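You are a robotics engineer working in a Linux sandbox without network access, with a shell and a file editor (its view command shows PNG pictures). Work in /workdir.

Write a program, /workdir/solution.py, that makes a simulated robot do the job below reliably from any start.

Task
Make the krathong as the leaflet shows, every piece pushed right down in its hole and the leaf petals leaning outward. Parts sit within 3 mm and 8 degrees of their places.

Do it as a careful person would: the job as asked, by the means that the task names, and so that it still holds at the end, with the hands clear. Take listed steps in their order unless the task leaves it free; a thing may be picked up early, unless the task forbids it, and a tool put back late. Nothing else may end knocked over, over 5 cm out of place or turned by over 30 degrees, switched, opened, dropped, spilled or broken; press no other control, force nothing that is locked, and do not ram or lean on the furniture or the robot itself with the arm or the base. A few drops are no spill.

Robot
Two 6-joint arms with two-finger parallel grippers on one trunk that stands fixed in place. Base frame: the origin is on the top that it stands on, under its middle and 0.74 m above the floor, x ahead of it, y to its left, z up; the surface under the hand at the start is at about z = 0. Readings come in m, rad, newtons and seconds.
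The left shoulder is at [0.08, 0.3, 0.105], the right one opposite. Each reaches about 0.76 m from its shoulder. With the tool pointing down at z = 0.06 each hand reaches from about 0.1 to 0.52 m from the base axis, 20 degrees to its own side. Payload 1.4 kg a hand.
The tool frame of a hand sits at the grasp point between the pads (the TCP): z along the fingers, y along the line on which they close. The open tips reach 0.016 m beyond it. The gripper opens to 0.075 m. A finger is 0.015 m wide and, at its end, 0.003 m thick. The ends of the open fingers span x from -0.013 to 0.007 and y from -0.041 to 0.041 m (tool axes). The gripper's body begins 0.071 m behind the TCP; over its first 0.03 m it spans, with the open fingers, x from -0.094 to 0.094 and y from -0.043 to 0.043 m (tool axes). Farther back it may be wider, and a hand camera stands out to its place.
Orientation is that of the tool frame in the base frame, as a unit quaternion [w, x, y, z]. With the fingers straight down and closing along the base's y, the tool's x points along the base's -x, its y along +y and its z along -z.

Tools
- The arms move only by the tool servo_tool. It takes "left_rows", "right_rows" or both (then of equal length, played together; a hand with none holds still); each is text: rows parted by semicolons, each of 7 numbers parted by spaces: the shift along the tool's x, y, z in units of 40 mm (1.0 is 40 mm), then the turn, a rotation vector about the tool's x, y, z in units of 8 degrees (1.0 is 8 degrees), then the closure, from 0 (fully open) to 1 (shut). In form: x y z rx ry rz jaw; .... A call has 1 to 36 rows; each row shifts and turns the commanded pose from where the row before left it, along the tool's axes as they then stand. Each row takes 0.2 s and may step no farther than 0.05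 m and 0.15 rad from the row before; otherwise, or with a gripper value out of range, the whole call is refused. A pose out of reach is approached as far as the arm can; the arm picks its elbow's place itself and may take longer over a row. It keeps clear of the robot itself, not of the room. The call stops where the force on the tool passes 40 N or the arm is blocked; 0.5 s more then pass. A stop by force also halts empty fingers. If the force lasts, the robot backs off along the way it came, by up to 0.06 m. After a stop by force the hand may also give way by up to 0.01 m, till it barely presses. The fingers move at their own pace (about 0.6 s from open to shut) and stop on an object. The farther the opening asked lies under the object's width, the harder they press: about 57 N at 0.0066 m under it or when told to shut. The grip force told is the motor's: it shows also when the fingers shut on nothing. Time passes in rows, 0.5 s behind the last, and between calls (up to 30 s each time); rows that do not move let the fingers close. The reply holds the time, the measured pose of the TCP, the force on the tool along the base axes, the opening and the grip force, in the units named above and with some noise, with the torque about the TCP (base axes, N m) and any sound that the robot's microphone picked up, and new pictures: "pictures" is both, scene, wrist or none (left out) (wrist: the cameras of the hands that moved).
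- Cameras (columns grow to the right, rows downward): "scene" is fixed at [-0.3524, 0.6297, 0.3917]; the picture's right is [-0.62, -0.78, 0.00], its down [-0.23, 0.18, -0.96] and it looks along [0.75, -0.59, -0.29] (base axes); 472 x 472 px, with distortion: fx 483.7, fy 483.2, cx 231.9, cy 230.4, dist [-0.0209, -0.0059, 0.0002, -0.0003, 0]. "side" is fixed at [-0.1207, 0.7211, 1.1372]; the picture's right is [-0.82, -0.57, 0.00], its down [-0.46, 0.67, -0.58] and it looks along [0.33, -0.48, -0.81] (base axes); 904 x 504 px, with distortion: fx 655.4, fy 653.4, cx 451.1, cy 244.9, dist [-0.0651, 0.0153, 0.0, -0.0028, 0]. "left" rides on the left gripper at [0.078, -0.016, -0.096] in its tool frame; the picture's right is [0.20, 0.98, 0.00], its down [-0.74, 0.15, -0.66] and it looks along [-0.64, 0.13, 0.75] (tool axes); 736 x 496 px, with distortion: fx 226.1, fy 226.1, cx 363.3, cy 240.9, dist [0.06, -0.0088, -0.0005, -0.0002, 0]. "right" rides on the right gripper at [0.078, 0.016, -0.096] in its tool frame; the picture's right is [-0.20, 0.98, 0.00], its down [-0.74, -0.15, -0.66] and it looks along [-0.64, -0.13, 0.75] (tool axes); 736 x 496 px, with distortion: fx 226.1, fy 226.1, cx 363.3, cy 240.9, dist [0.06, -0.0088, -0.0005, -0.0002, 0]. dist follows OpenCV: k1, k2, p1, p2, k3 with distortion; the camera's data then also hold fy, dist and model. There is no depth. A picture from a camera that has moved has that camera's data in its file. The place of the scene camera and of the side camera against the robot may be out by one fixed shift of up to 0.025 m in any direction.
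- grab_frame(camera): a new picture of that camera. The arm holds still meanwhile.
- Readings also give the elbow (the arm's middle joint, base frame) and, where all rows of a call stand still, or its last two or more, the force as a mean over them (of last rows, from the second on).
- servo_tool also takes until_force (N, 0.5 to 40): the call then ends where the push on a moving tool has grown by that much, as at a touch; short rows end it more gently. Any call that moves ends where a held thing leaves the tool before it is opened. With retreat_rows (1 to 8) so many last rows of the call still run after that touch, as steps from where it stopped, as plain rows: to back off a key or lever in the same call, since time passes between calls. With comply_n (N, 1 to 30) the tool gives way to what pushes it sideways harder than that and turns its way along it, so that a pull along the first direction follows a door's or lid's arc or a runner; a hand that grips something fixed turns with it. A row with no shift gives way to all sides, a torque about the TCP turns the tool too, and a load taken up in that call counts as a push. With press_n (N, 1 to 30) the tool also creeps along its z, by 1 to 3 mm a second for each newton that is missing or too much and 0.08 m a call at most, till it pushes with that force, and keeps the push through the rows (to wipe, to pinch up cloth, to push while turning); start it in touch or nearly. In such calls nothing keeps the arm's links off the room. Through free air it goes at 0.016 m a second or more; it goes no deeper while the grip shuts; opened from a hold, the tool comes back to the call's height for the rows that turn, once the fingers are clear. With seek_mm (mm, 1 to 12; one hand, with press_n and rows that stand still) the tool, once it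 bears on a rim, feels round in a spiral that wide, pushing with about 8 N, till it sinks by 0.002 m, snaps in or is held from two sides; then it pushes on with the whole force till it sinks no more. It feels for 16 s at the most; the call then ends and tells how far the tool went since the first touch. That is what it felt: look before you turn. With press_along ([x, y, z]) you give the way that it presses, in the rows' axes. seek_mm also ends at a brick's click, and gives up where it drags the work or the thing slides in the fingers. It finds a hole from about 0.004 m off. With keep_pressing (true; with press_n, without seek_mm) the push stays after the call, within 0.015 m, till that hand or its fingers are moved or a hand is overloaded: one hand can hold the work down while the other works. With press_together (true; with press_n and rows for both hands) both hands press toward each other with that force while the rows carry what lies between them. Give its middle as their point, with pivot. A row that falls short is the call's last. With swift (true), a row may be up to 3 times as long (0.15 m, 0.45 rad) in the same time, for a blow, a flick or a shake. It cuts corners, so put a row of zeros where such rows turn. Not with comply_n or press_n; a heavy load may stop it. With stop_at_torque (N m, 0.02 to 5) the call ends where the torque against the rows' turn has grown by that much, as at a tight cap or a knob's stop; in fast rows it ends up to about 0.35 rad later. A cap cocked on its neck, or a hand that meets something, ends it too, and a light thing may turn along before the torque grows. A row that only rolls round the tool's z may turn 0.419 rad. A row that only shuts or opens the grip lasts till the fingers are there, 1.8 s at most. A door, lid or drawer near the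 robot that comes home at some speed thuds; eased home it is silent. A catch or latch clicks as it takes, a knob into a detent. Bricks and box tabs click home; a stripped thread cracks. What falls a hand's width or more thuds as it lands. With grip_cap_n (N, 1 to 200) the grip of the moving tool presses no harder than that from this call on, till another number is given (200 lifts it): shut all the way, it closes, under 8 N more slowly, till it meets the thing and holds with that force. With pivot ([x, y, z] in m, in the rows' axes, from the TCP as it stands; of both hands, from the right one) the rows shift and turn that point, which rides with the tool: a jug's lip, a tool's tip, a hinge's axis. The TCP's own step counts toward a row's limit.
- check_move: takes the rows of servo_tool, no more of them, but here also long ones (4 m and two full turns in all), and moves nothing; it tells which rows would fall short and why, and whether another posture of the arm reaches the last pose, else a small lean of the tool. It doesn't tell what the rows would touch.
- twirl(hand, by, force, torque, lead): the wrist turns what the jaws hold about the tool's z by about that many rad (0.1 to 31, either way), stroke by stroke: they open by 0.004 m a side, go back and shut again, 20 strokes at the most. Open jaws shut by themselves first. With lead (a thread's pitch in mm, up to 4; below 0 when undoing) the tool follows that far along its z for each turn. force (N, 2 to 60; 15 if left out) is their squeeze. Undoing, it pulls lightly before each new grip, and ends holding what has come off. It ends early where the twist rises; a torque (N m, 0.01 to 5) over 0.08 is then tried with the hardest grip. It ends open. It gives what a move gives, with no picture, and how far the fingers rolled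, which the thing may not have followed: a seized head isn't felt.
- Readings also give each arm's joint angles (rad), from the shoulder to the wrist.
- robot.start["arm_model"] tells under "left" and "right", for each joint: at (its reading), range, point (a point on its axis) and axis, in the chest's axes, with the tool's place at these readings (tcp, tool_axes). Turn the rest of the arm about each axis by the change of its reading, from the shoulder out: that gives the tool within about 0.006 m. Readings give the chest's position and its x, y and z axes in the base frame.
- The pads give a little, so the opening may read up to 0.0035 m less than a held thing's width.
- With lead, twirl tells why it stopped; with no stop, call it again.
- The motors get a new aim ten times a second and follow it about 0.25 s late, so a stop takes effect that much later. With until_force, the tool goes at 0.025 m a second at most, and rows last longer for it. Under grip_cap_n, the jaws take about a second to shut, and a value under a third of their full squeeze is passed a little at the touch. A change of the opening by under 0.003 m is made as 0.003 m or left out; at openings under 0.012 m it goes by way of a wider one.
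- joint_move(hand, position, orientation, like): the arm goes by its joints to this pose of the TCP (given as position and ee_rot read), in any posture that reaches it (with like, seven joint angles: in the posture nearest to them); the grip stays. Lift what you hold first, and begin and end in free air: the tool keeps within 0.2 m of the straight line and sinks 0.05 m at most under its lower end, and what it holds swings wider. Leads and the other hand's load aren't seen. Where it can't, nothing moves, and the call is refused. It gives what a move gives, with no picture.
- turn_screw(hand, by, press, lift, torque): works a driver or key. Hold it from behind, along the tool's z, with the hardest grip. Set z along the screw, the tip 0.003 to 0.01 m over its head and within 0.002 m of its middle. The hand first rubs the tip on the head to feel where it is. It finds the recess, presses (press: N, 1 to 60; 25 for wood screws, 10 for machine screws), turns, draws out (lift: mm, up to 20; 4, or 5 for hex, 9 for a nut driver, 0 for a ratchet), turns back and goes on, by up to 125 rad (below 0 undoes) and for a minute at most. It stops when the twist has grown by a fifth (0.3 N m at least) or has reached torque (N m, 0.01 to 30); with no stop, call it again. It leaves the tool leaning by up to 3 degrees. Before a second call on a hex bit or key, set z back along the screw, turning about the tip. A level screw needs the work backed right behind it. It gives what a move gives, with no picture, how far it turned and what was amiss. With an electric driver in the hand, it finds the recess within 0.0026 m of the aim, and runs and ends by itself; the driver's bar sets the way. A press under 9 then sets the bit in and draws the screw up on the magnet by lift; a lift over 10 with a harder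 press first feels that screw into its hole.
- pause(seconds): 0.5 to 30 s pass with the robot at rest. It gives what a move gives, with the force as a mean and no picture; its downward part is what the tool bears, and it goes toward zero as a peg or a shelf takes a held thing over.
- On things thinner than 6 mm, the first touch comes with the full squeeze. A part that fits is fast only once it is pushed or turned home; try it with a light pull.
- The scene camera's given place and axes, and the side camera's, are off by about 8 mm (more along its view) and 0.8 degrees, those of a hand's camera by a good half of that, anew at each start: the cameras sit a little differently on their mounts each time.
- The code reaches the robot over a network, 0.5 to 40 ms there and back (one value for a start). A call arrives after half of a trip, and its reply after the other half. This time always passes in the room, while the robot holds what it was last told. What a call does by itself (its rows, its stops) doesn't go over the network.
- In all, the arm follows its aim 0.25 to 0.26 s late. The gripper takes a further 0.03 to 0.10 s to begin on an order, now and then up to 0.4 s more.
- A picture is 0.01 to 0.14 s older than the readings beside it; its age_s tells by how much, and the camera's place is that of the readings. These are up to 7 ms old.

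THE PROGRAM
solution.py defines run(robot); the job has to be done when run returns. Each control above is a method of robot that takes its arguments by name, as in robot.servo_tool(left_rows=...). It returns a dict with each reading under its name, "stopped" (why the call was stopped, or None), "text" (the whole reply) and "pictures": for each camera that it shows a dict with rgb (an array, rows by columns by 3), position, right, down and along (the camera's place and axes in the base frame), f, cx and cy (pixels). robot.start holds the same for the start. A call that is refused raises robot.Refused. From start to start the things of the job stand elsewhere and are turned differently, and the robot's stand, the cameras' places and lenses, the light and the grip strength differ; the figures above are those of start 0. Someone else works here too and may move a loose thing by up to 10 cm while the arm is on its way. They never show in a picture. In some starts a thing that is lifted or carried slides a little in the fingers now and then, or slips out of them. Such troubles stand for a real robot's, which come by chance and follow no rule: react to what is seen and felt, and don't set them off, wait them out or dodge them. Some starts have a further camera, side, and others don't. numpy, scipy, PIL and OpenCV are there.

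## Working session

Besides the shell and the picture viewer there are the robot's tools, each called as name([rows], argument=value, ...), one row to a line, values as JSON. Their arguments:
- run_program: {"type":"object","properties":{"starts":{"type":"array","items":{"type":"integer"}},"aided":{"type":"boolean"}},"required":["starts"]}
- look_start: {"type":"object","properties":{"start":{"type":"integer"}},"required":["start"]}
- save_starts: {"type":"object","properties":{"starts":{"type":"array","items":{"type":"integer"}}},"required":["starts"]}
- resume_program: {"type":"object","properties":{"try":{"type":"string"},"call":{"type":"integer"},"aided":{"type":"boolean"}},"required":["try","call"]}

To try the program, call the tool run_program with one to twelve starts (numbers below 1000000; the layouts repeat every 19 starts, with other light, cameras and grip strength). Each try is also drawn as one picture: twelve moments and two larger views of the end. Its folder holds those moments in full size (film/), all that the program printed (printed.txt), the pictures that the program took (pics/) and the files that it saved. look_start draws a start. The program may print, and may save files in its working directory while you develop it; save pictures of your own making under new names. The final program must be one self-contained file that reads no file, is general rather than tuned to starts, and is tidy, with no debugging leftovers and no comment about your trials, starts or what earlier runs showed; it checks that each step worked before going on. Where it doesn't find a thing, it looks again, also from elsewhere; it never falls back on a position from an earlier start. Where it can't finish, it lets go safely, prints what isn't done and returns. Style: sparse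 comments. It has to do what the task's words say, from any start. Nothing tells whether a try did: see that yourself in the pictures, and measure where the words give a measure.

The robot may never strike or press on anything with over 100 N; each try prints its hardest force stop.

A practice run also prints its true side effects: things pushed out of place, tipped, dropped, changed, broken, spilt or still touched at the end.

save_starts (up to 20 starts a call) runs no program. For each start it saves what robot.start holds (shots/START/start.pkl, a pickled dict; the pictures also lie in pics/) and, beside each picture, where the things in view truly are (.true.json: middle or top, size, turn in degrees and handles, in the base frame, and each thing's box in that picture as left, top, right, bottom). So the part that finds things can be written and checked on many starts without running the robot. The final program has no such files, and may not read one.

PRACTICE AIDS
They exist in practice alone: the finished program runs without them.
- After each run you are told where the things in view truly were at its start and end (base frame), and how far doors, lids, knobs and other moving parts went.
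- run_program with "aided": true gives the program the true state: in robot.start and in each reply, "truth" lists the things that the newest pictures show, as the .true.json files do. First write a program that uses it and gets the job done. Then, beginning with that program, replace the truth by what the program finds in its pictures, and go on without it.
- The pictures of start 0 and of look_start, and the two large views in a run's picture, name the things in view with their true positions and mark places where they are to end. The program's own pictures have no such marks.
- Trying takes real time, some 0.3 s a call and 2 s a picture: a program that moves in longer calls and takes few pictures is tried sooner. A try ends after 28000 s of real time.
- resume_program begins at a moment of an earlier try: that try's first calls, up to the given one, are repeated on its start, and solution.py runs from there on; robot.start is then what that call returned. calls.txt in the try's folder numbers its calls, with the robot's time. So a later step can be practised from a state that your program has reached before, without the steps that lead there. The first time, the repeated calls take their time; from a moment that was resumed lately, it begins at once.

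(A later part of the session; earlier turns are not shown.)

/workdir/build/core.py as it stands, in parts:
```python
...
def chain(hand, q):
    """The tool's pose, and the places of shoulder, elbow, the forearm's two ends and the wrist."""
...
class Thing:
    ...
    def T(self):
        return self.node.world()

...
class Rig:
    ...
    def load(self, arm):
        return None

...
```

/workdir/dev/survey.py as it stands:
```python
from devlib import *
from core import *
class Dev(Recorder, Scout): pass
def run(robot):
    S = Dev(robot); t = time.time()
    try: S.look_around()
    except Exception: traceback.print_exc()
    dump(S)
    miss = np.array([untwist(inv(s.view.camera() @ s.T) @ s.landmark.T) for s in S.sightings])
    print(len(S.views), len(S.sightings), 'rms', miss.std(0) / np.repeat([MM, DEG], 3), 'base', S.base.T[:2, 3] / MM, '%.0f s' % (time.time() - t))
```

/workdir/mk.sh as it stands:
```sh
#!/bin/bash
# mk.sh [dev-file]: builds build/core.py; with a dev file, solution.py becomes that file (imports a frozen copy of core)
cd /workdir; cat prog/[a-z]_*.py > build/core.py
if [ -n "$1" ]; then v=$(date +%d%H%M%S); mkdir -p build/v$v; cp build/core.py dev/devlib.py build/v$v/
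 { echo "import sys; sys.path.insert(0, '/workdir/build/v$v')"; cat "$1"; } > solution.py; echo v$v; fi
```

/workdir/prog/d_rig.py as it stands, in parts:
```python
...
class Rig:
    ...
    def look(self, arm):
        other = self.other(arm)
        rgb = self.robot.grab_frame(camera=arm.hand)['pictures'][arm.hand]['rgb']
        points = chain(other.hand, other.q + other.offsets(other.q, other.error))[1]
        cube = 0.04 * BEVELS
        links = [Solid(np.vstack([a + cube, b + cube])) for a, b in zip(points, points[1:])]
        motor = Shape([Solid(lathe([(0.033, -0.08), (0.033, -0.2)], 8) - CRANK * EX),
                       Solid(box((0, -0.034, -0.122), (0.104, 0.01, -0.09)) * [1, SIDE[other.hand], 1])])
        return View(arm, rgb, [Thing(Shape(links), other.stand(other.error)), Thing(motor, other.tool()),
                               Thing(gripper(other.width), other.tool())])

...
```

run_program(starts=[1,2,3,5,7,10,13,14,15,16])

```text
start 1: the program ran to its end; ended at 221 s after 75 calls; force stops 0; side effects: none; picture: runs/018_start1/film.png
truly, at the start (base frame, m): krathong base middle [0.36, -0.003, 0.02], turned -92.0 degrees; marigold flower middle [0.331, -0.378, 0.032], turned -66.0 degrees; marigold flower middle [0.197, -0.337, 0.023], turned 154.0 degrees; marigold flower middle [0.27, -0.385, 0.035], turned -90.0 degrees; globe amaranth flower middle [0.325, -0.158, 0.031], turned -146.0 degrees; globe amaranth flower middle [0.402, -0.448, 0.031], turned 93.0 degrees; globe amaranth flower middle [0.397, -0.266, 0.031], turned 49.0 degrees; folded leaf petal middle [0.213, 0.393, 0.014], turned 148.0 degrees; folded leaf petal middle [0.228, 0.296, 0.016], turned 40.0 degrees; folded leaf petal middle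 [0.277, 0.21, 0.056], turned -90.0 degrees; folded leaf petal middle [0.371, 0.452, 0.014], turned -59.0 degrees; folded leaf petal middle [0.394, 0.293, 0.016], turned -21.0 degrees; folded leaf petal middle [0.381, 0.139, 0.014], turned 149.0 degrees; folded leaf petal middle [0.481, 0.447, 0.016], turned -130.0 degrees; folded leaf petal middle [0.481, 0.303, 0.016], turned 4.0 degrees; folded leaf petal middle [0.441, 0.215, 0.033], turned 92.0 degrees
truly, at the end (base frame, m): krathong base middle [0.36, -0.003, 0.02], turned -92.0 degrees; marigold flower middle [0.331, -0.378, 0.032], turned -66.0 degrees; marigold flower middle [0.197, -0.337, 0.023], turned 154.0 degrees; marigold flower middle [0.27, -0.385, 0.035], turned -90.0 degrees; globe amaranth flower middle [0.325, -0.158, 0.031], turned -146.0 degrees; globe amaranth flower middle [0.402, -0.448, 0.031], turned 93.0 degrees; globe amaranth flower middle [0.397, -0.266, 0.031], turned 49.0 degrees; folded leaf petal middle [0.213, 0.393, 0.014], turned 148.0 degrees; folded leaf petal middle [0.228, 0.296, 0.016], turned 40.0 degrees; folded leaf petal middle [0.277, 0.21, 0.056], turned -90.0 degrees; folded leaf petal middle [0.371, 0.452, 0.014], turned -59.0 degrees; folded leaf petal middle [0.394, 0.293, 0.016], turned -21.0 degrees; folded leaf petal middle [0.381, 0.139, 0.014], turned 149.0 degrees; folded leaf petal middle [0.481, 0.447, 0.016], turned -130.0 degrees; folded leaf petal middle [0.481, 0.303, 0.016], turned 4.0 degrees; folded leaf petal middle [0.441, 0.215, 0.033], turned 92.0 degrees
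29 12 rms [0.3  0.35 0.25 0.09 0.09 0.04] base [353.12   0.89] 196 s

start 2: the program ran to its end; ended at 223 s after 72 calls; force stops 0; side effects: none; picture: runs/018_start2/film.png
truly, at the start (base frame, m): krathong base middle [0.357, -0.113, 0.02], turned 82.0 degrees; marigold flower middle [0.472, -0.661, 0.019], turned 8.0 degrees; marigold flower middle [0.193, -0.48, 0.023], turned 39.0 degrees; marigold flower middle [0.183, -0.411, 0.023], turned -55.0 degrees; globe amaranth flower middle [0.343, -0.278, 0.031], turned 127.0 degrees; globe amaranth flower middle [0.288, -0.289, 0.031], turned -99.0 degrees; globe amaranth flower middle [0.318, -0.415, 0.031], turned 135.0 degrees; folded leaf petal middle [0.155, 0.261, 0.004], turned 23.0 degrees; folded leaf petal middle [0.18, 0.191, 0.006], turned -2.0 degrees; folded leaf petal middle [0.254, 0.04, 0.014], turned 120.0 degrees; folded leaf petal middle [0.3, 0.255, 0.027], turned 101.0 degrees; folded leaf petal middle [0.362, 0.195, 0.056], turned -90.0 degrees; folded leaf petal middle [0.386, 0.032, 0.012], turned -47.0 degrees; folded leaf petal middle [0.385, 0.269, 0.027], turned 92.0 degrees; folded leaf petal middle [0.447, 0.195, 0.056], turned -90.0 degrees; folded leaf petal middle [0.472, 0.07, 0.028], turned -98.0 degrees
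truly, at the end (base frame, m): krathong base middle [0.357, -0.113, 0.02], turned 82.0 degrees; marigold flower middle [0.472, -0.661, 0.019], turned 8.0 degrees; marigold flower middle [0.193, -0.48, 0.023], turned 39.0 degrees; marigold flower middle [0.183, -0.411, 0.023], turned -55.0 degrees; globe amaranth flower middle [0.343, -0.278, 0.031], turned 127.0 degrees; globe amaranth flower middle [0.288, -0.289, 0.031], turned -99.0 degrees; globe amaranth flower middle [0.318, -0.415, 0.031], turned 135.0 degrees; folded leaf petal middle [0.155, 0.261, 0.004], turned 23.0 degrees; folded leaf petal middle [0.18, 0.191, 0.006], turned -2.0 degrees; folded leaf petal middle [0.254, 0.04, 0.014], turned 120.0 degrees; folded leaf petal middle [0.3, 0.255, 0.027], turned 101.0 degrees; folded leaf petal middle [0.362, 0.195, 0.056], turned -90.0 degrees; folded leaf petal middle [0.386, 0.032, 0.012], turned -47.0 degrees; folded leaf petal middle [0.385, 0.269, 0.027], turned 92.0 degrees; folded leaf petal middle [0.447, 0.195, 0.056], turned -90.0 degrees; folded leaf petal middle [0.472, 0.07, 0.028], turned -98.0 degrees
28 12 rms [0.38 0.44 0.58 0.13 0.12 0.09] base [ 348.35 -105.25] 195 s

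start 3: the program ran to its end; ended at 227 s after 75 calls; force stops 1, the hardest at 44 N; side effects: none; picture: runs/018_start3/film.png
truly, at the start (base frame, m): krathong base middle [0.232, -0.065, 0.02], turned 66.0 degrees; marigold flower middle [0.341, -0.334, 0.023], turned 54.0 degrees; marigold flower middle [0.177, -0.365, 0.028], turned -94.0 degrees; marigold flower middle [0.15, -0.437, 0.023], turned 73.0 degrees; globe amaranth flower middle [0.339, -0.233, 0.031], turned 174.0 degrees; globe amaranth flower middle [0.345, -0.485, 0.031], turned 32.0 degrees; globe amaranth flower middle [0.242, -0.293, 0.031], turned 170.0 degrees; folded leaf petal middle [0.131, 0.362, 0.004], turned 26.0 degrees; folded leaf petal middle [0.177, 0.234, 0.016], turned 159.0 degrees; folded leaf petal middle [0.195, 0.084, 0.012], turned 48.0 degrees; folded leaf petal middle [0.353, 0.291, 0.023], turned -151.0 degrees; folded leaf petal middle [0.25, 0.233, 0.027], turned 90.0 degrees; folded leaf petal middle [0.287, 0.059, 0.008], turned 161.0 degrees; folded leaf petal middle [0.332, 0.26, 0.028], turned 102.0 degrees; folded leaf petal middle [0.43, 0.237, 0.016], turned -10.0 degrees; folded leaf petal middle [0.421, 0.164, 0.026], turned -98.0 degrees
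truly, at the end (base frame, m): krathong base middle [0.232, -0.065, 0.02], turned 66.0 degrees; marigold flower middle [0.341, -0.334, 0.023], turned 54.0 degrees; marigold flower middle [0.177, -0.365, 0.028], turned -94.0 degrees; marigold flower middle [0.15, -0.437, 0.023], turned 73.0 degrees; globe amaranth flower middle [0.339, -0.233, 0.031], turned 174.0 degrees; globe amaranth flower middle [0.345, -0.485, 0.031], turned 32.0 degrees; globe amaranth flower middle [0.242, -0.293, 0.031], turned 170.0 degrees; folded leaf petal middle [0.131, 0.362, 0.004], turned 26.0 degrees; folded leaf petal middle [0.177, 0.234, 0.016], turned 159.0 degrees; folded leaf petal middle [0.195, 0.084, 0.012], turned 48.0 degrees; folded leaf petal middle [0.353, 0.291, 0.023], turned -151.0 degrees; folded leaf petal middle [0.25, 0.233, 0.027], turned 90.0 degrees; folded leaf petal middle [0.287, 0.059, 0.008], turned 161.0 degrees; folded leaf petal middle [0.332, 0.26, 0.028], turned 102.0 degrees; folded leaf petal middle [0.43, 0.237, 0.016], turned -10.0 degrees; folded leaf petal middle [0.421, 0.164, 0.026], turned -98.0 degrees
28 12 rms [0.36 0.75 0.35 0.13 0.14 0.11] base [238.53 -65.94] 203 s

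start 5: the program ran to its end; ended at 185 s after 68 calls; force stops 0; side effects: none; picture: runs/018_start5/film.png
truly, at the start (base frame, m): krathong base middle [0.278, -0.095, 0.02], turned -97.0 degrees; marigold flower middle [0.321, -0.561, 0.023], turned -98.0 degrees; marigold flower middle [0.124, -0.399, 0.023], turned -39.0 degrees; marigold flower middle [0.151, -0.499, 0.014], turned -21.0 degrees; globe amaranth flower middle [0.396, -0.303, 0.031], turned 76.0 degrees; globe amaranth flower middle [0.296, -0.256, 0.031], turned 96.0 degrees; globe amaranth flower middle [0.403, -0.424, 0.031], turned 104.0 degrees; folded leaf petal middle [0.181, 0.376, 0.004], turned 65.0 degrees; folded leaf petal middle [0.277, 0.195, 0.056], turned -90.0 degrees; folded leaf petal middle [0.277, 0.11, 0.056], turned -90.0 degrees; folded leaf petal middle [0.428, 0.356, 0.012], turned 46.0 degrees; folded leaf petal middle [0.389, 0.25, 0.025], turned 132.0 degrees; folded leaf petal middle [0.362, 0.11, 0.056], turned -90.0 degrees; folded leaf petal middle [0.48, 0.348, 0.016], turned -131.0 degrees; folded leaf petal middle [0.482, 0.196, 0.016], turned -14.0 degrees; folded leaf petal middle [0.447, 0.11, 0.056], turned -90.0 degrees
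truly, at the end (base frame, m): krathong base middle [0.278, -0.095, 0.02], turned -97.0 degrees; marigold flower middle [0.321, -0.561, 0.023], turned -98.0 degrees; marigold flower middle [0.124, -0.399, 0.023], turned -39.0 degrees; marigold flower middle [0.151, -0.499, 0.014], turned -21.0 degrees; globe amaranth flower middle [0.396, -0.303, 0.031], turned 76.0 degrees; globe amaranth flower middle [0.296, -0.256, 0.031], turned 96.0 degrees; globe amaranth flower middle [0.403, -0.424, 0.031], turned 104.0 degrees; folded leaf petal middle [0.181, 0.376, 0.004], turned 65.0 degrees; folded leaf petal middle [0.277, 0.195, 0.056], turned -90.0 degrees; folded leaf petal middle [0.277, 0.11, 0.056], turned -90.0 degrees; folded leaf petal middle [0.428, 0.356, 0.012], turned 46.0 degrees; folded leaf petal middle [0.389, 0.25, 0.025], turned 132.0 degrees; folded leaf petal middle [0.362, 0.11, 0.056], turned -90.0 degrees; folded leaf petal middle [0.48, 0.348, 0.016], turned -131.0 degrees; folded leaf petal middle [0.482, 0.196, 0.016], turned -14.0 degrees; folded leaf petal middle [0.447, 0.11, 0.056], turned -90.0 degrees
28 12 rms [2.64 1.46 1.13 0.58 0.4  0.74] base [285.53 -92.96] 170 s

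start 7: the program ran to its end; ended at 240 s after 76 calls; force stops 0; side effects: none; picture: runs/018_start7/film.png
truly, at the start (base frame, m): krathong base middle [0.27, -0.04, 0.02], turned -179.0 degrees; marigold flower middle [0.296, -0.251, 0.032], turned -176.0 degrees; marigold flower middle [0.195, -0.379, 0.023], turned 157.0 degrees; marigold flower middle [0.27, -0.435, 0.035], turned -90.0 degrees; globe amaranth flower middle [0.385, -0.255, 0.031], turned 127.0 degrees; globe amaranth flower middle [0.383, -0.415, 0.031], turned -65.0 degrees; globe amaranth flower middle [0.294, -0.314, 0.031], turned 115.0 degrees; folded leaf petal middle [0.212, 0.298, 0.014], turned -168.0 degrees; folded leaf petal middle [0.204, 0.214, 0.012], turned -138.0 degrees; folded leaf petal middle [0.277, 0.16, 0.056], turned -90.0 degrees; folded leaf petal middle [0.403, 0.238, 0.016], turned -148.0 degrees; folded leaf petal middle [0.391, 0.208, 0.016], turned -165.0 degrees; folded leaf petal middle [0.423, 0.098, 0.016], turned 92.0 degrees; folded leaf petal middle [0.475, 0.376, 0.013], turned -176.0 degrees; folded leaf petal middle [0.518, 0.261, 0.007], turned -31.0 degrees; folded leaf petal middle [0.481, 0.167, 0.02], turned 112.0 degrees
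truly, at the end (base frame, m): krathong base middle [0.27, -0.04, 0.02], turned -179.0 degrees; marigold flower middle [0.296, -0.251, 0.032], turned -176.0 degrees; marigold flower middle [0.195, -0.379, 0.023], turned 157.0 degrees; marigold flower middle [0.27, -0.435, 0.035], turned -90.0 degrees; globe amaranth flower middle [0.385, -0.255, 0.031], turned 127.0 degrees; globe amaranth flower middle [0.383, -0.415, 0.031], turned -65.0 degrees; globe amaranth flower middle [0.294, -0.314, 0.031], turned 115.0 degrees; folded leaf petal middle [0.212, 0.298, 0.014], turned -168.0 degrees; folded leaf petal middle [0.204, 0.214, 0.012], turned -138.0 degrees; folded leaf petal middle [0.277, 0.16, 0.056], turned -90.0 degrees; folded leaf petal middle [0.403, 0.238, 0.016], turned -148.0 degrees; folded leaf petal middle [0.391, 0.208, 0.016], turned -165.0 degrees; folded leaf petal middle [0.423, 0.098, 0.016], turned 92.0 degrees; folded leaf petal middle [0.475, 0.376, 0.013], turned -176.0 degrees; folded leaf petal middle [0.518, 0.261, 0.007], turned -31.0 degrees; folded leaf petal middle [0.481, 0.167, 0.02], turned 112.0 degrees
29 12 rms [0.71 0.57 0.36 0.12 0.11 0.19] base [278.6  -42.93] 214 s

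start 10: the program ran to its end; ended at 197 s after 70 calls; force stops 0; side effects: none; picture: runs/018_start10/film.png
truly, at the start (base frame, m): krathong base middle [0.328, 0.002, 0.02], turned 17.0 degrees; marigold flower middle [0.402, -0.386, 0.032], turned -173.0 degrees; marigold flower middle [0.228, -0.386, 0.032], turned -172.0 degrees; marigold flower middle [0.203, -0.285, 0.023], turned -160.0 degrees; globe amaranth flower middle [0.48, -0.139, 0.022], turned 179.0 degrees; globe amaranth flower middle [0.29, -0.42, 0.031], turned -27.0 degrees; globe amaranth flower middle [0.316, -0.23, 0.031], turned 178.0 degrees; folded leaf petal middle [0.226, 0.378, 0.013], turned -31.0 degrees; folded leaf petal middle [0.206, 0.25, 0.012], turned -42.0 degrees; folded leaf petal middle [0.234, 0.196, 0.016], turned 164.0 degrees; folded leaf petal middle [0.362, 0.38, 0.056], turned -90.0 degrees; folded leaf petal middle [0.362, 0.295, 0.056], turned -90.0 degrees; folded leaf petal middle [0.355, 0.207, 0.033], turned -96.0 degrees; folded leaf petal middle [0.497, 0.387, 0.015], turned -136.0 degrees; folded leaf petal middle [0.498, 0.273, 0.014], turned -90.0 degrees; folded leaf petal middle [0.447, 0.21, 0.056], turned -90.0 degrees
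truly, at the end (base frame, m): krathong base middle [0.328, 0.002, 0.02], turned 17.0 degrees; marigold flower middle [0.402, -0.386, 0.032], turned -173.0 degrees; marigold flower middle [0.228, -0.386, 0.032], turned -172.0 degrees; marigold flower middle [0.203, -0.285, 0.023], turned -160.0 degrees; globe amaranth flower middle [0.48, -0.139, 0.022], turned 179.0 degrees; globe amaranth flower middle [0.29, -0.42, 0.031], turned -27.0 degrees; globe amaranth flower middle [0.316, -0.23, 0.031], turned 178.0 degrees; folded leaf petal middle [0.226, 0.378, 0.013], turned -31.0 degrees; folded leaf petal middle [0.206, 0.25, 0.012], turned -42.0 degrees; folded leaf petal middle [0.234, 0.196, 0.016], turned 164.0 degrees; folded leaf petal middle [0.362, 0.38, 0.056], turned -90.0 degrees; folded leaf petal middle [0.362, 0.295, 0.056], turned -90.0 degrees; folded leaf petal middle [0.355, 0.207, 0.033], turned -96.0 degrees; folded leaf petal middle [0.497, 0.387, 0.015], turned -136.0 degrees; folded leaf petal middle [0.498, 0.273, 0.014], turned -90.0 degrees; folded leaf petal middle [0.447, 0.21, 0.056], turned -90.0 degrees
28 12 rms [0.28 0.42 0.34 0.11 0.1  0.15] base [332.    -2.29] 179 s

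start 13: the program ran to its end; ended at 178 s after 68 calls; force stops 0; side effects: none; picture: runs/018_start13/film.png
truly, at the start (base frame, m): krathong base middle [0.339, -0.04, 0.02], turned -97.0 degrees; marigold flower middle [0.239, -0.201, 0.023], turned 77.0 degrees; marigold flower middle [0.191, -0.355, 0.032], turned 69.0 degrees; marigold flower middle [0.171, -0.444, 0.032], turned -141.0 degrees; globe amaranth flower middle [0.33, -0.244, 0.031], turned 78.0 degrees; globe amaranth flower middle [0.342, -0.324, 0.031], turned -107.0 degrees; globe amaranth flower middle [0.345, -0.402, 0.031], turned 149.0 degrees; folded leaf petal middle [0.246, 0.416, 0.008], turned -34.0 degrees; folded leaf petal middle [0.217, 0.235, 0.056], turned -92.0 degrees; folded leaf petal middle [0.216, 0.062, 0.004], turned -72.0 degrees; folded leaf petal middle [0.333, 0.275, 0.013], turned 148.0 degrees; folded leaf petal middle [0.337, 0.208, 0.013], turned 168.0 degrees; folded leaf petal middle [0.296, 0.071, 0.007], turned 98.0 degrees; folded leaf petal middle [0.437, 0.359, 0.013], turned 21.0 degrees; folded leaf petal middle [0.433, 0.228, 0.016], turned -105.0 degrees; folded leaf petal middle [0.438, 0.099, 0.01], turned -152.0 degrees
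truly, at the end (base frame, m): krathong base middle [0.339, -0.04, 0.02], turned -97.0 degrees; marigold flower middle [0.239, -0.201, 0.023], turned 77.0 degrees; marigold flower middle [0.191, -0.355, 0.032], turned 69.0 degrees; marigold flower middle [0.171, -0.444, 0.032], turned -141.0 degrees; globe amaranth flower middle [0.33, -0.244, 0.031], turned 78.0 degrees; globe amaranth flower middle [0.342, -0.324, 0.031], turned -107.0 degrees; globe amaranth flower middle [0.345, -0.402, 0.031], turned 149.0 degrees; folded leaf petal middle [0.246, 0.416, 0.008], turned -34.0 degrees; folded leaf petal middle [0.217, 0.235, 0.056], turned -92.0 degrees; folded leaf petal middle [0.216, 0.062, 0.004], turned -72.0 degrees; folded leaf petal middle [0.333, 0.275, 0.013], turned 148.0 degrees; folded leaf petal middle [0.337, 0.208, 0.013], turned 168.0 degrees; folded leaf petal middle [0.296, 0.071, 0.007], turned 98.0 degrees; folded leaf petal middle [0.437, 0.359, 0.013], turned 21.0 degrees; folded leaf petal middle [0.433, 0.228, 0.016], turned -105.0 degrees; folded leaf petal middle [0.438, 0.099, 0.01], turned -152.0 degrees
28 12 rms [0.39 0.63 0.36 0.14 0.11 0.13] base [346.84 -49.81] 166 s

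start 14: the program ran to its end; ended at 204 s after 70 calls; force stops 0; side effects: none; picture: runs/018_start14/film.png
truly, at the start (base frame, m): krathong base middle [0.335, 0.081, 0.02], turned 101.0 degrees; marigold flower middle [0.388, -0.145, 0.032], turned -69.0 degrees; marigold flower middle [0.27, -0.205, 0.035], turned -90.0 degrees; marigold flower middle [0.123, -0.267, 0.014], turned 127.0 degrees; globe amaranth flower middle [0.374, -0.081, 0.031], turned 169.0 degrees; globe amaranth flower middle [0.472, -0.269, 0.031], turned -6.0 degrees; globe amaranth flower middle [0.389, -0.195, 0.019], turned 44.0 degrees; folded leaf petal middle [0.208, 0.526, 0.013], turned -8.0 degrees; folded leaf petal middle [0.134, 0.417, 0.004], turned 80.0 degrees; folded leaf petal middle [0.262, 0.238, 0.013], turned -159.0 degrees; folded leaf petal middle [0.41, 0.46, 0.027], turned -90.0 degrees; folded leaf petal middle [0.362, 0.395, 0.056], turned -90.0 degrees; folded leaf petal middle [0.362, 0.31, 0.056], turned -90.0 degrees; folded leaf petal middle [0.435, 0.549, 0.015], turned 81.0 degrees; folded leaf petal middle [0.447, 0.395, 0.056], turned -90.0 degrees; folded leaf petal middle [0.447, 0.31, 0.056], turned -90.0 degrees
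truly, at the end (base frame, m): krathong base middle [0.335, 0.081, 0.02], turned 101.0 degrees; marigold flower middle [0.388, -0.145, 0.032], turned -69.0 degrees; marigold flower middle [0.27, -0.205, 0.035], turned -90.0 degrees; marigold flower middle [0.123, -0.267, 0.014], turned 127.0 degrees; globe amaranth flower middle [0.374, -0.081, 0.031], turned 169.0 degrees; globe amaranth flower middle [0.472, -0.269, 0.031], turned -6.0 degrees; globe amaranth flower middle [0.389, -0.195, 0.019], turned 44.0 degrees; folded leaf petal middle [0.208, 0.526, 0.013], turned -8.0 degrees; folded leaf petal middle [0.134, 0.417, 0.004], turned 80.0 degrees; folded leaf petal middle [0.262, 0.238, 0.013], turned -159.0 degrees; folded leaf petal middle [0.41, 0.46, 0.027], turned -90.0 degrees; folded leaf petal middle [0.362, 0.395, 0.056], turned -90.0 degrees; folded leaf petal middle [0.362, 0.31, 0.056], turned -90.0 degrees; folded leaf petal middle [0.435, 0.549, 0.015], turned 81.0 degrees; folded leaf petal middle [0.447, 0.395, 0.056], turned -90.0 degrees; folded leaf petal middle [0.447, 0.31, 0.056], turned -90.0 degrees
28 12 rms [0.55 0.44 0.2  0.18 0.14 0.12] base [323.25  79.14] 183 s

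start 15: the program ran to its end; ended at 224 s after 74 calls; force stops 2, the hardest at 60 N; side effects: none; picture: runs/018_start15/film.png
truly, at the start (base frame, m): krathong base middle [0.232, -0.11, 0.02], turned -82.0 degrees; marigold flower middle [0.231, -0.265, 0.032], turned 89.0 degrees; marigold flower middle [0.22, -0.405, 0.035], turned -90.0 degrees; marigold flower middle [0.154, -0.436, 0.023], turned -71.0 degrees; globe amaranth flower middle [0.423, -0.079, 0.022], turned 148.0 degrees; globe amaranth flower middle [0.267, -0.646, 0.012], turned -1.0 degrees; globe amaranth flower middle [0.352, -0.537, 0.031], turned -63.0 degrees; folded leaf petal middle [0.191, 0.284, 0.025], turned -101.0 degrees; folded leaf petal middle [0.162, 0.202, 0.011], turned -20.0 degrees; folded leaf petal middle [0.158, 0.123, 0.011], turned -49.0 degrees; folded leaf petal middle [0.356, 0.297, 0.025], turned -131.0 degrees; folded leaf petal middle [0.33, 0.224, 0.028], turned 90.0 degrees; folded leaf petal middle [0.327, 0.037, 0.014], turned 119.0 degrees; folded leaf petal middle [0.48, 0.276, 0.008], turned -67.0 degrees; folded leaf petal middle [0.403, 0.174, 0.056], turned 97.0 degrees; folded leaf petal middle [0.409, 0.038, 0.014], turned 113.0 degrees
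truly, at the end (base frame, m): krathong base middle [0.232, -0.11, 0.02], turned -82.0 degrees; marigold flower middle [0.231, -0.265, 0.032], turned 89.0 degrees; marigold flower middle [0.22, -0.405, 0.035], turned -90.0 degrees; marigold flower middle [0.154, -0.436, 0.023], turned -71.0 degrees; globe amaranth flower middle [0.423, -0.079, 0.022], turned 148.0 degrees; globe amaranth flower middle [0.267, -0.646, 0.012], turned -1.0 degrees; globe amaranth flower middle [0.352, -0.537, 0.031], turned -63.0 degrees; folded leaf petal middle [0.191, 0.284, 0.025], turned -101.0 degrees; folded leaf petal middle [0.162, 0.202, 0.011], turned -20.0 degrees; folded leaf petal middle [0.158, 0.123, 0.011], turned -49.0 degrees; folded leaf petal middle [0.356, 0.297, 0.025], turned -131.0 degrees; folded leaf petal middle [0.33, 0.224, 0.028], turned 90.0 degrees; folded leaf petal middle [0.327, 0.037, 0.014], turned 119.0 degrees; folded leaf petal middle [0.48, 0.276, 0.008], turned -67.0 degrees; folded leaf petal middle [0.403, 0.174, 0.056], turned 97.0 degrees; folded leaf petal middle [0.409, 0.038, 0.014], turned 113.0 degrees
28 12 rms [0.55 0.64 0.42 0.15 0.14 0.14] base [ 226.49 -112.11] 197 s

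start 16: the program ran to its end; ended at 186 s after 67 calls; force stops 0; side effects: none; picture: runs/018_start16/film.png
truly, at the start (base frame, m): krathong base middle [0.315, -0.129, 0.02], turned -1.0 degrees; marigold flower middle [0.365, -0.536, 0.032], turned -15.0 degrees; marigold flower middle [0.114, -0.439, 0.023], turned -45.0 degrees; marigold flower middle [0.135, -0.507, 0.014], turned -164.0 degrees; globe amaranth flower middle [0.46, -0.164, 0.022], turned -117.0 degrees; globe amaranth flower middle [0.397, -0.436, 0.031], turned -162.0 degrees; globe amaranth flower middle [0.462, -0.545, 0.031], turned -8.0 degrees; folded leaf petal middle [0.226, 0.311, 0.02], turned -67.0 degrees; folded leaf petal middle [0.184, 0.145, 0.005], turned 165.0 degrees; folded leaf petal middle [0.273, 0.107, 0.056], turned -90.0 degrees; folded leaf petal middle [0.384, 0.334, 0.016], turned -158.0 degrees; folded leaf petal middle [0.368, 0.215, 0.032], turned 90.0 degrees; folded leaf petal middle [0.338, 0.042, 0.019], turned 158.0 degrees; folded leaf petal middle [0.507, 0.309, 0.01], turned -83.0 degrees; folded leaf petal middle [0.443, 0.192, 0.056], turned -90.0 degrees; folded leaf petal middle [0.446, -0.004, 0.004], turned -172.0 degrees
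truly, at the end (base frame, m): krathong base middle [0.315, -0.129, 0.02], turned -1.0 degrees; marigold flower middle [0.365, -0.536, 0.032], turned -15.0 degrees; marigold flower middle [0.114, -0.439, 0.023], turned -45.0 degrees; marigold flower middle [0.135, -0.507, 0.014], turned -164.0 degrees; globe amaranth flower middle [0.46, -0.164, 0.022], turned -117.0 degrees; globe amaranth flower middle [0.397, -0.436, 0.031], turned -162.0 degrees; globe amaranth flower middle [0.462, -0.545, 0.031], turned -8.0 degrees; folded leaf petal middle [0.226, 0.311, 0.02], turned -67.0 degrees; folded leaf petal middle [0.184, 0.145, 0.005], turned 165.0 degrees; folded leaf petal middle [0.273, 0.107, 0.056], turned -90.0 degrees; folded leaf petal middle [0.384, 0.334, 0.016], turned -158.0 degrees; folded leaf petal middle [0.368, 0.215, 0.032], turned 90.0 degrees; folded leaf petal middle [0.338, 0.042, 0.019], turned 158.0 degrees; folded leaf petal middle [0.507, 0.309, 0.01], turned -83.0 degrees; folded leaf petal middle [0.443, 0.192, 0.056], turned -90.0 degrees; folded leaf petal middle [0.446, -0.004, 0.004], turned -172.0 degrees
28 12 rms [0.6  0.79 0.36 0.11 0.12 0.11] base [ 330.38 -132.77] 170 s
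```

```bash
cd /workdir; for s in 3 15; do grep -v "servo_tool$\|grab_frame$" runs/018_start$s/calls.txt | cut -c1-200; head -40 runs/018_start$s/calls.txt | tr '\n' ';' | sed 's/servo_tool/S/g; s/grab_frame/G/g'; echo; done; ls runs/018_start15/film
```

```text
1 1.9 s S;2 3.6 s S;3 5.3 s S;4 6.8 s S;5 14.6 s S;6 17.2 s S;7 17.2 s G;8 26.1 s S;9 30.4 s S;10 30.4 s G;11 34.7 s S;12 34.8 s G;13 42.9 s S;14 45.8 s S;15 45.8 s G;16 53.9 s S;17 54.8 s S;18 54.8 s G;19 60.5 s S;20 60.5 s G;21 68.7 s S;22 70.2 s S;23 70.2 s G;24 78.0 s S;25 78.7 s S;26 78.7 s G;27 83.1 s S;28 83.1 s G;29 89.5 s S;30 89.5 s G;31 92.2 s S;32 96.5 s S;33 96.5 s G;34 99.9 s S;35 99.9 s G;36 104.1 s S;37 104.1 s G;38 111.3 s S;39 111.3 s G;40 115.1 s S;
1 1.8 s S;2 3.5 s S;3 5.2 s S;4 6.9 s S;5 14.7 s S;6 16.6 s S;7 16.6 s G;8 25.2 s S;9 27.5 s S;10 27.5 s G;11 33.3 s S;12 33.3 s G;13 39.6 s S;14 39.6 s G;15 47.8 s S;16 50.3 s S;17 50.3 s G;18 52.8 s S;19 52.8 s G;20 60.9 s S;21 63.2 s S;22 63.2 s G;23 69.9 s S;24 69.9 s G;25 74.5 s S;26 74.5 s G;27 81.6 s S;28 81.6 s G;29 85.6 s S;30 85.6 s G;31 92.0 s S;32 92.0 s G;33 95.7 s S;34 96.8 s S;35 102.5 s S;36 102.5 s G;37 110.1 s S;38 114.0 s S;39 114.1 s G;40 119.8 s S;
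00_0s.png
01_15s.png
02_33s.png
03_48s.png
04_61s.png
05_82s.png
06_110s.png
07_130s.png
08_145s.png
09_170s.png
10_197s.png
11_224s.png
```

View /workdir/runs/018_start15/film.png

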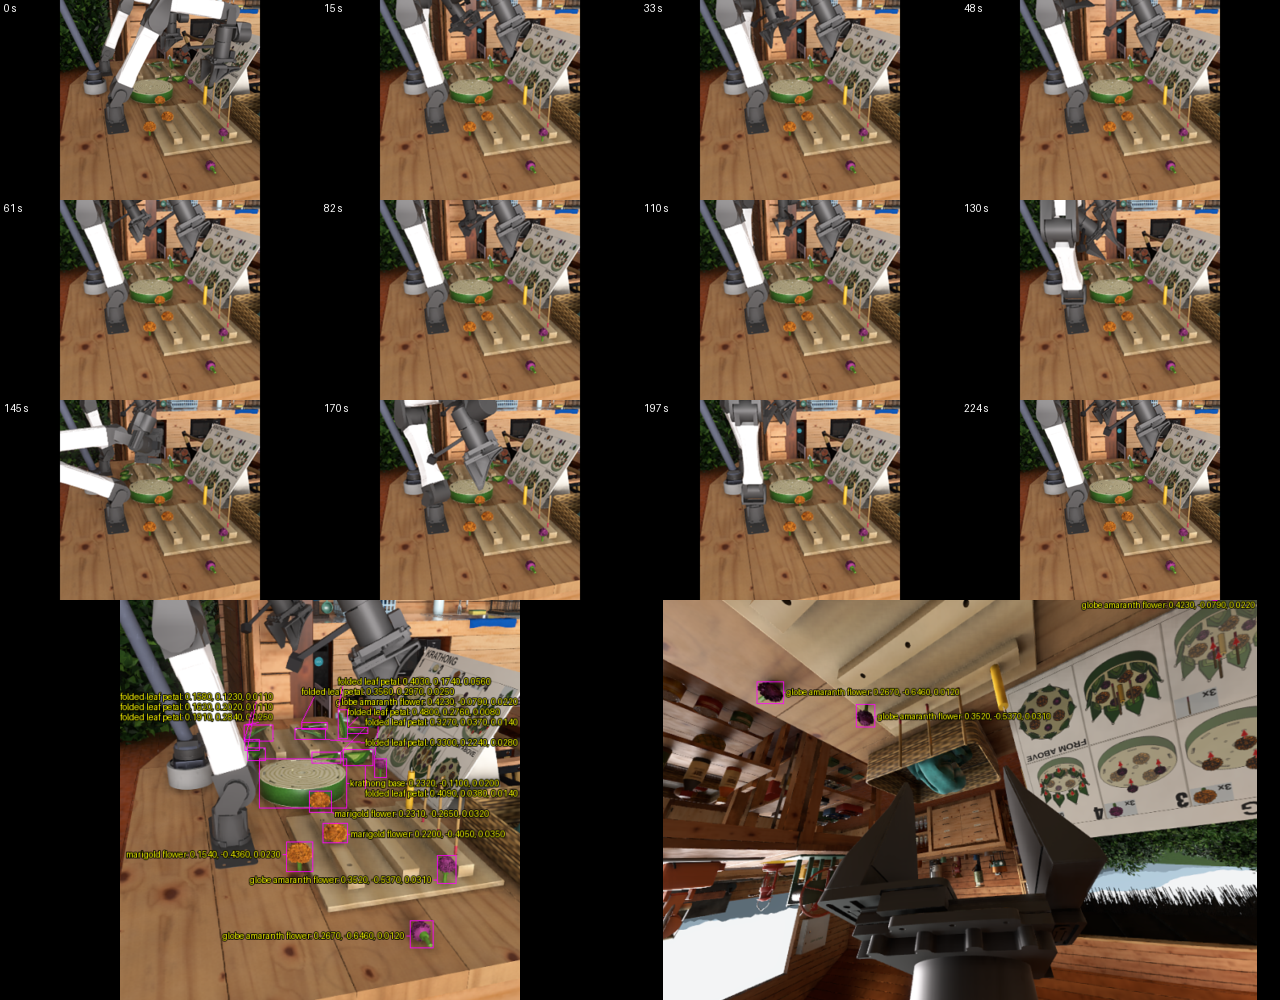

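```bash
cd /workdir; cat >> dev/devlib.py <<'E'
class Logged:
    """Wraps the robot: keeps every reply, prints the stops."""
    def __init__(self, robot):
        self.robot, self.start, self.Refused, self.log = robot, robot.start, robot.Refused, []
    def __getattr__(self, name):
        def call(**k):
            r = getattr(self.robot, name)(**k)
            self.log.append((name, k, {a: b for a, b in r.items() if a not in ('pictures', 'text')}))
            why = r.get('stopped') or next((v for a, v in r.items() if 'out of reach' in a), None)
            if why:
                h = 'left' if 'left_rows' in k else 'right'
                print('  call', len(self.log), h, str(why)[:90], np.delete(r[h + '_joint angles'], 2), np.round(r[h + '_ft_force']))
            return r
        return call
E
sed -i 's/S = Dev(robot);/robot = Logged(robot); S = Dev(robot);/; s/^    dump(S)/    dump(S); pickle.dump(robot.log, open("calls.pkl", "wb"))/' dev/survey.py; ./mk.sh dev/survey.py
```

```text
v30100557
```

run_program(starts=[15,3])

```text
start 15: the program ran to its end; ended at 207 s after 71 calls; force stops 2, the hardest at 64 N; side effects: none; picture: runs/019_start15/film.png
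truly, at the start (base frame, m): krathong base middle [0.232, -0.11, 0.02], turned -82.0 degrees; marigold flower middle [0.231, -0.265, 0.032], turned 89.0 degrees; marigold flower middle [0.22, -0.405, 0.035], turned -90.0 degrees; marigold flower middle [0.154, -0.436, 0.023], turned -71.0 degrees; globe amaranth flower middle [0.423, -0.079, 0.022], turned 148.0 degrees; globe amaranth flower middle [0.267, -0.646, 0.012], turned -1.0 degrees; globe amaranth flower middle [0.352, -0.537, 0.031], turned -63.0 degrees; folded leaf petal middle [0.191, 0.284, 0.025], turned -101.0 degrees; folded leaf petal middle [0.162, 0.202, 0.011], turned -20.0 degrees; folded leaf petal middle [0.158, 0.123, 0.011], turned -49.0 degrees; folded leaf petal middle [0.356, 0.297, 0.025], turned -131.0 degrees; folded leaf petal middle [0.33, 0.224, 0.028], turned 90.0 degrees; folded leaf petal middle [0.327, 0.037, 0.014], turned 119.0 degrees; folded leaf petal middle [0.48, 0.276, 0.008], turned -67.0 degrees; folded leaf petal middle [0.403, 0.174, 0.056], turned 97.0 degrees; folded leaf petal middle [0.409, 0.038, 0.014], turned 113.0 degrees
truly, at the end (base frame, m): krathong base middle [0.232, -0.11, 0.02], turned -82.0 degrees; marigold flower middle [0.231, -0.265, 0.032], turned 89.0 degrees; marigold flower middle [0.22, -0.405, 0.035], turned -90.0 degrees; marigold flower middle [0.154, -0.436, 0.023], turned -71.0 degrees; globe amaranth flower middle [0.423, -0.079, 0.022], turned 148.0 degrees; globe amaranth flower middle [0.267, -0.646, 0.012], turned -1.0 degrees; globe amaranth flower middle [0.352, -0.537, 0.031], turned -63.0 degrees; folded leaf petal middle [0.191, 0.284, 0.025], turned -101.0 degrees; folded leaf petal middle [0.162, 0.202, 0.011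], turned -20.0 degrees; folded leaf petal middle [0.158, 0.123, 0.011], turned -49.0 degrees; folded leaf petal middle [0.356, 0.297, 0.025], turned -131.0 degrees; folded leaf petal middle [0.33, 0.224, 0.028], turned 90.0 degrees; folded leaf petal middle [0.327, 0.037, 0.014], turned 119.0 degrees; folded leaf petal middle [0.48, 0.276, 0.008], turned -67.0 degrees; folded leaf petal middle [0.403, 0.174, 0.056], turned 97.0 degrees; folded leaf petal middle [0.409, 0.038, 0.014], turned 113.0 degrees
  call 33 left stopped in row 17 (left hand): the force on the tool passed its limit at 57 N (the reading [-0.21 -0.21  1.78  1.13  1.74 -1.52] [ 1. -1.  2.]
  call 34 left stopped in row 3 (left hand): the force on the tool passed its limit at 64 N (the readings [-0.23 -0.28  1.77  1.17  1.63 -1.6 ] [ 0. -0.  2.]
  call 37 left stopped in row 36 (left hand): the arm was blocked (forearm on something outside); the com [-0.47  0.05  1.53  1.46  1.72  1.08] [-2. -2. -2.]
28 12 rms [0.56 0.45 0.39 0.16 0.12 0.12] base [ 225.68 -111.47] 164 s

start 3: the program ran to its end; ended at 236 s after 76 calls; force stops 0; side effects: none; picture: runs/019_start3/film.png
truly, at the start (base frame, m): krathong base middle [0.232, -0.065, 0.02], turned 66.0 degrees; marigold flower middle [0.341, -0.334, 0.023], turned 54.0 degrees; marigold flower middle [0.177, -0.365, 0.028], turned -94.0 degrees; marigold flower middle [0.15, -0.437, 0.023], turned 73.0 degrees; globe amaranth flower middle [0.339, -0.233, 0.031], turned 174.0 degrees; globe amaranth flower middle [0.345, -0.485, 0.031], turned 32.0 degrees; globe amaranth flower middle [0.242, -0.293, 0.031], turned 170.0 degrees; folded leaf petal middle [0.131, 0.362, 0.004], turned 26.0 degrees; folded leaf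 petal middle [0.177, 0.234, 0.016], turned 159.0 degrees; folded leaf petal middle [0.195, 0.084, 0.012], turned 48.0 degrees; folded leaf petal middle [0.353, 0.291, 0.023], turned -151.0 degrees; folded leaf petal middle [0.25, 0.233, 0.027], turned 90.0 degrees; folded leaf petal middle [0.287, 0.059, 0.008], turned 161.0 degrees; folded leaf petal middle [0.332, 0.26, 0.028], turned 102.0 degrees; folded leaf petal middle [0.43, 0.237, 0.016], turned -10.0 degrees; folded leaf petal middle [0.421, 0.164, 0.026], turned -98.0 degrees
truly, at the end (base frame, m): krathong base middle [0.232, -0.065, 0.02], turned 66.0 degrees; marigold flower middle [0.341, -0.334, 0.023], turned 54.0 degrees; marigold flower middle [0.177, -0.365, 0.028], turned -94.0 degrees; marigold flower middle [0.15, -0.437, 0.023], turned 73.0 degrees; globe amaranth flower middle [0.339, -0.233, 0.031], turned 174.0 degrees; globe amaranth flower middle [0.345, -0.485, 0.031], turned 32.0 degrees; globe amaranth flower middle [0.242, -0.293, 0.031], turned 170.0 degrees; folded leaf petal middle [0.131, 0.362, 0.004], turned 26.0 degrees; folded leaf petal middle [0.177, 0.234, 0.016], turned 159.0 degrees; folded leaf petal middle [0.195, 0.084, 0.012], turned 48.0 degrees; folded leaf petal middle [0.353, 0.291, 0.023], turned -151.0 degrees; folded leaf petal middle [0.25, 0.233, 0.027], turned 90.0 degrees; folded leaf petal middle [0.287, 0.059, 0.008], turned 161.0 degrees; folded leaf petal middle [0.332, 0.26, 0.028], turned 102.0 degrees; folded leaf petal middle [0.43, 0.237, 0.016], turned -10.0 degrees; folded leaf petal middle [0.421, 0.164, 0.026], turned -98.0 degrees
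28 12 rms [0.66 0.52 0.32 0.12 0.13 0.1 ] base [239.74 -66.01] 192 s
```

```bash
cd /workdir; cat > tmp/t3.py <<'E'
import sys,pickle;sys.path[:0]=['/workdir/build','/workdir/tmp','/workdir/dev']
from core import *;from devlib import *
L=pickle.load(open('runs/019_start15/calls.pkl','rb'))
for k in (32,33,36):
    name,kw,r=L[k];print(r['stopped'][:400])
    q=np.delete(r['left_joint angles'],2);T,P=chain('left',q);print((P*1e3).round().tolist(),T[:3,3].round(3))
E
python3 tmp/t3.py; ls shots/15/pics/*.png; python3 - <<'E'
import cv2,numpy as np,glob
a=[cv2.imread(f) for f in ['/workdir/runs/019_start15/pics/000_scene.png','/workdir/runs/019_start15/pics/000_left.png']]
print([x.shape for x in a]);h=500
cv2.imwrite('/workdir/tmp/m.png',np.hstack([cv2.resize(x,(x.shape[1]*h//x.shape[0],h)) for x in a]))
E
```

```text
stopped in row 17 (left hand): the force on the tool passed its limit at 57 N (the readings are from after the stop); the commanded pose is now the measured one
[[80.0, 304.0, 105.0], [24.0, 292.0, 363.0], [83.0, 305.0, 423.0], [264.0, 344.0, 423.0], [295.0, 351.0, 356.0]] [0.34 0.43 0.21]
stopped in row 3 (left hand): the force on the tool passed its limit at 64 N (the readings are from after the stop); the commanded pose is now the measured one
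[[79.0, 305.0, 105.0], [9.0, 288.0, 359.0], [62.0, 301.0, 424.0], [242.0, 342.0, 438.0], [276.0, 350.0, 373.0]] [0.34 0.42 0.23]
stopped in row 36 (left hand): the arm was blocked (forearm on something outside); the commanded pose is now the measured one
[[78.0, 309.0, 105.0], [89.0, 315.0, 369.0], [143.0, 342.0, 428.0], [307.0, 427.0, 427.0], [314.0, 430.0, 353.0]] [0.32 0.42 0.18]
shots/15/pics/000_left.png
shots/15/pics/000_right.png
shots/15/pics/000_scene.png
shots/15/pics/000_side.png
[(472, 472, 3), (496, 736, 3)]
```

View /workdir/tmp/m.png

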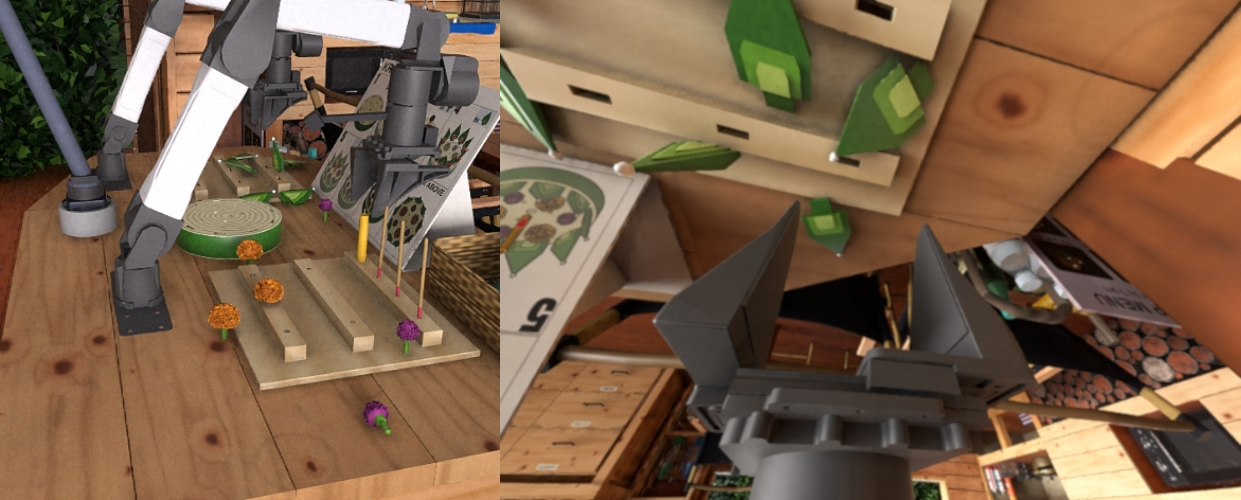

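```bash
cd /workdir; python3 - <<'E'
import cv2,numpy as np,glob,json,os
ims=[]
for n in range(19):
    f=f'shots/{n}/pics/000_side.png'
    if os.path.exists(f):
        i=cv2.resize(cv2.imread(f),(452,252),interpolation=cv2.INTER_AREA);cv2.putText(i,str(n),(5,20),0,.7,(0,255,255),2);ims.append(i)
print(len(ims))
ims=ims[:15]
while len(ims)%3: ims.append(ims[0]*0)
cv2.imwrite('tmp/m.png',np.vstack([np.hstack(ims[k:k+3]) for k in range(0,len(ims),3)]))
E
```

```text
19
```

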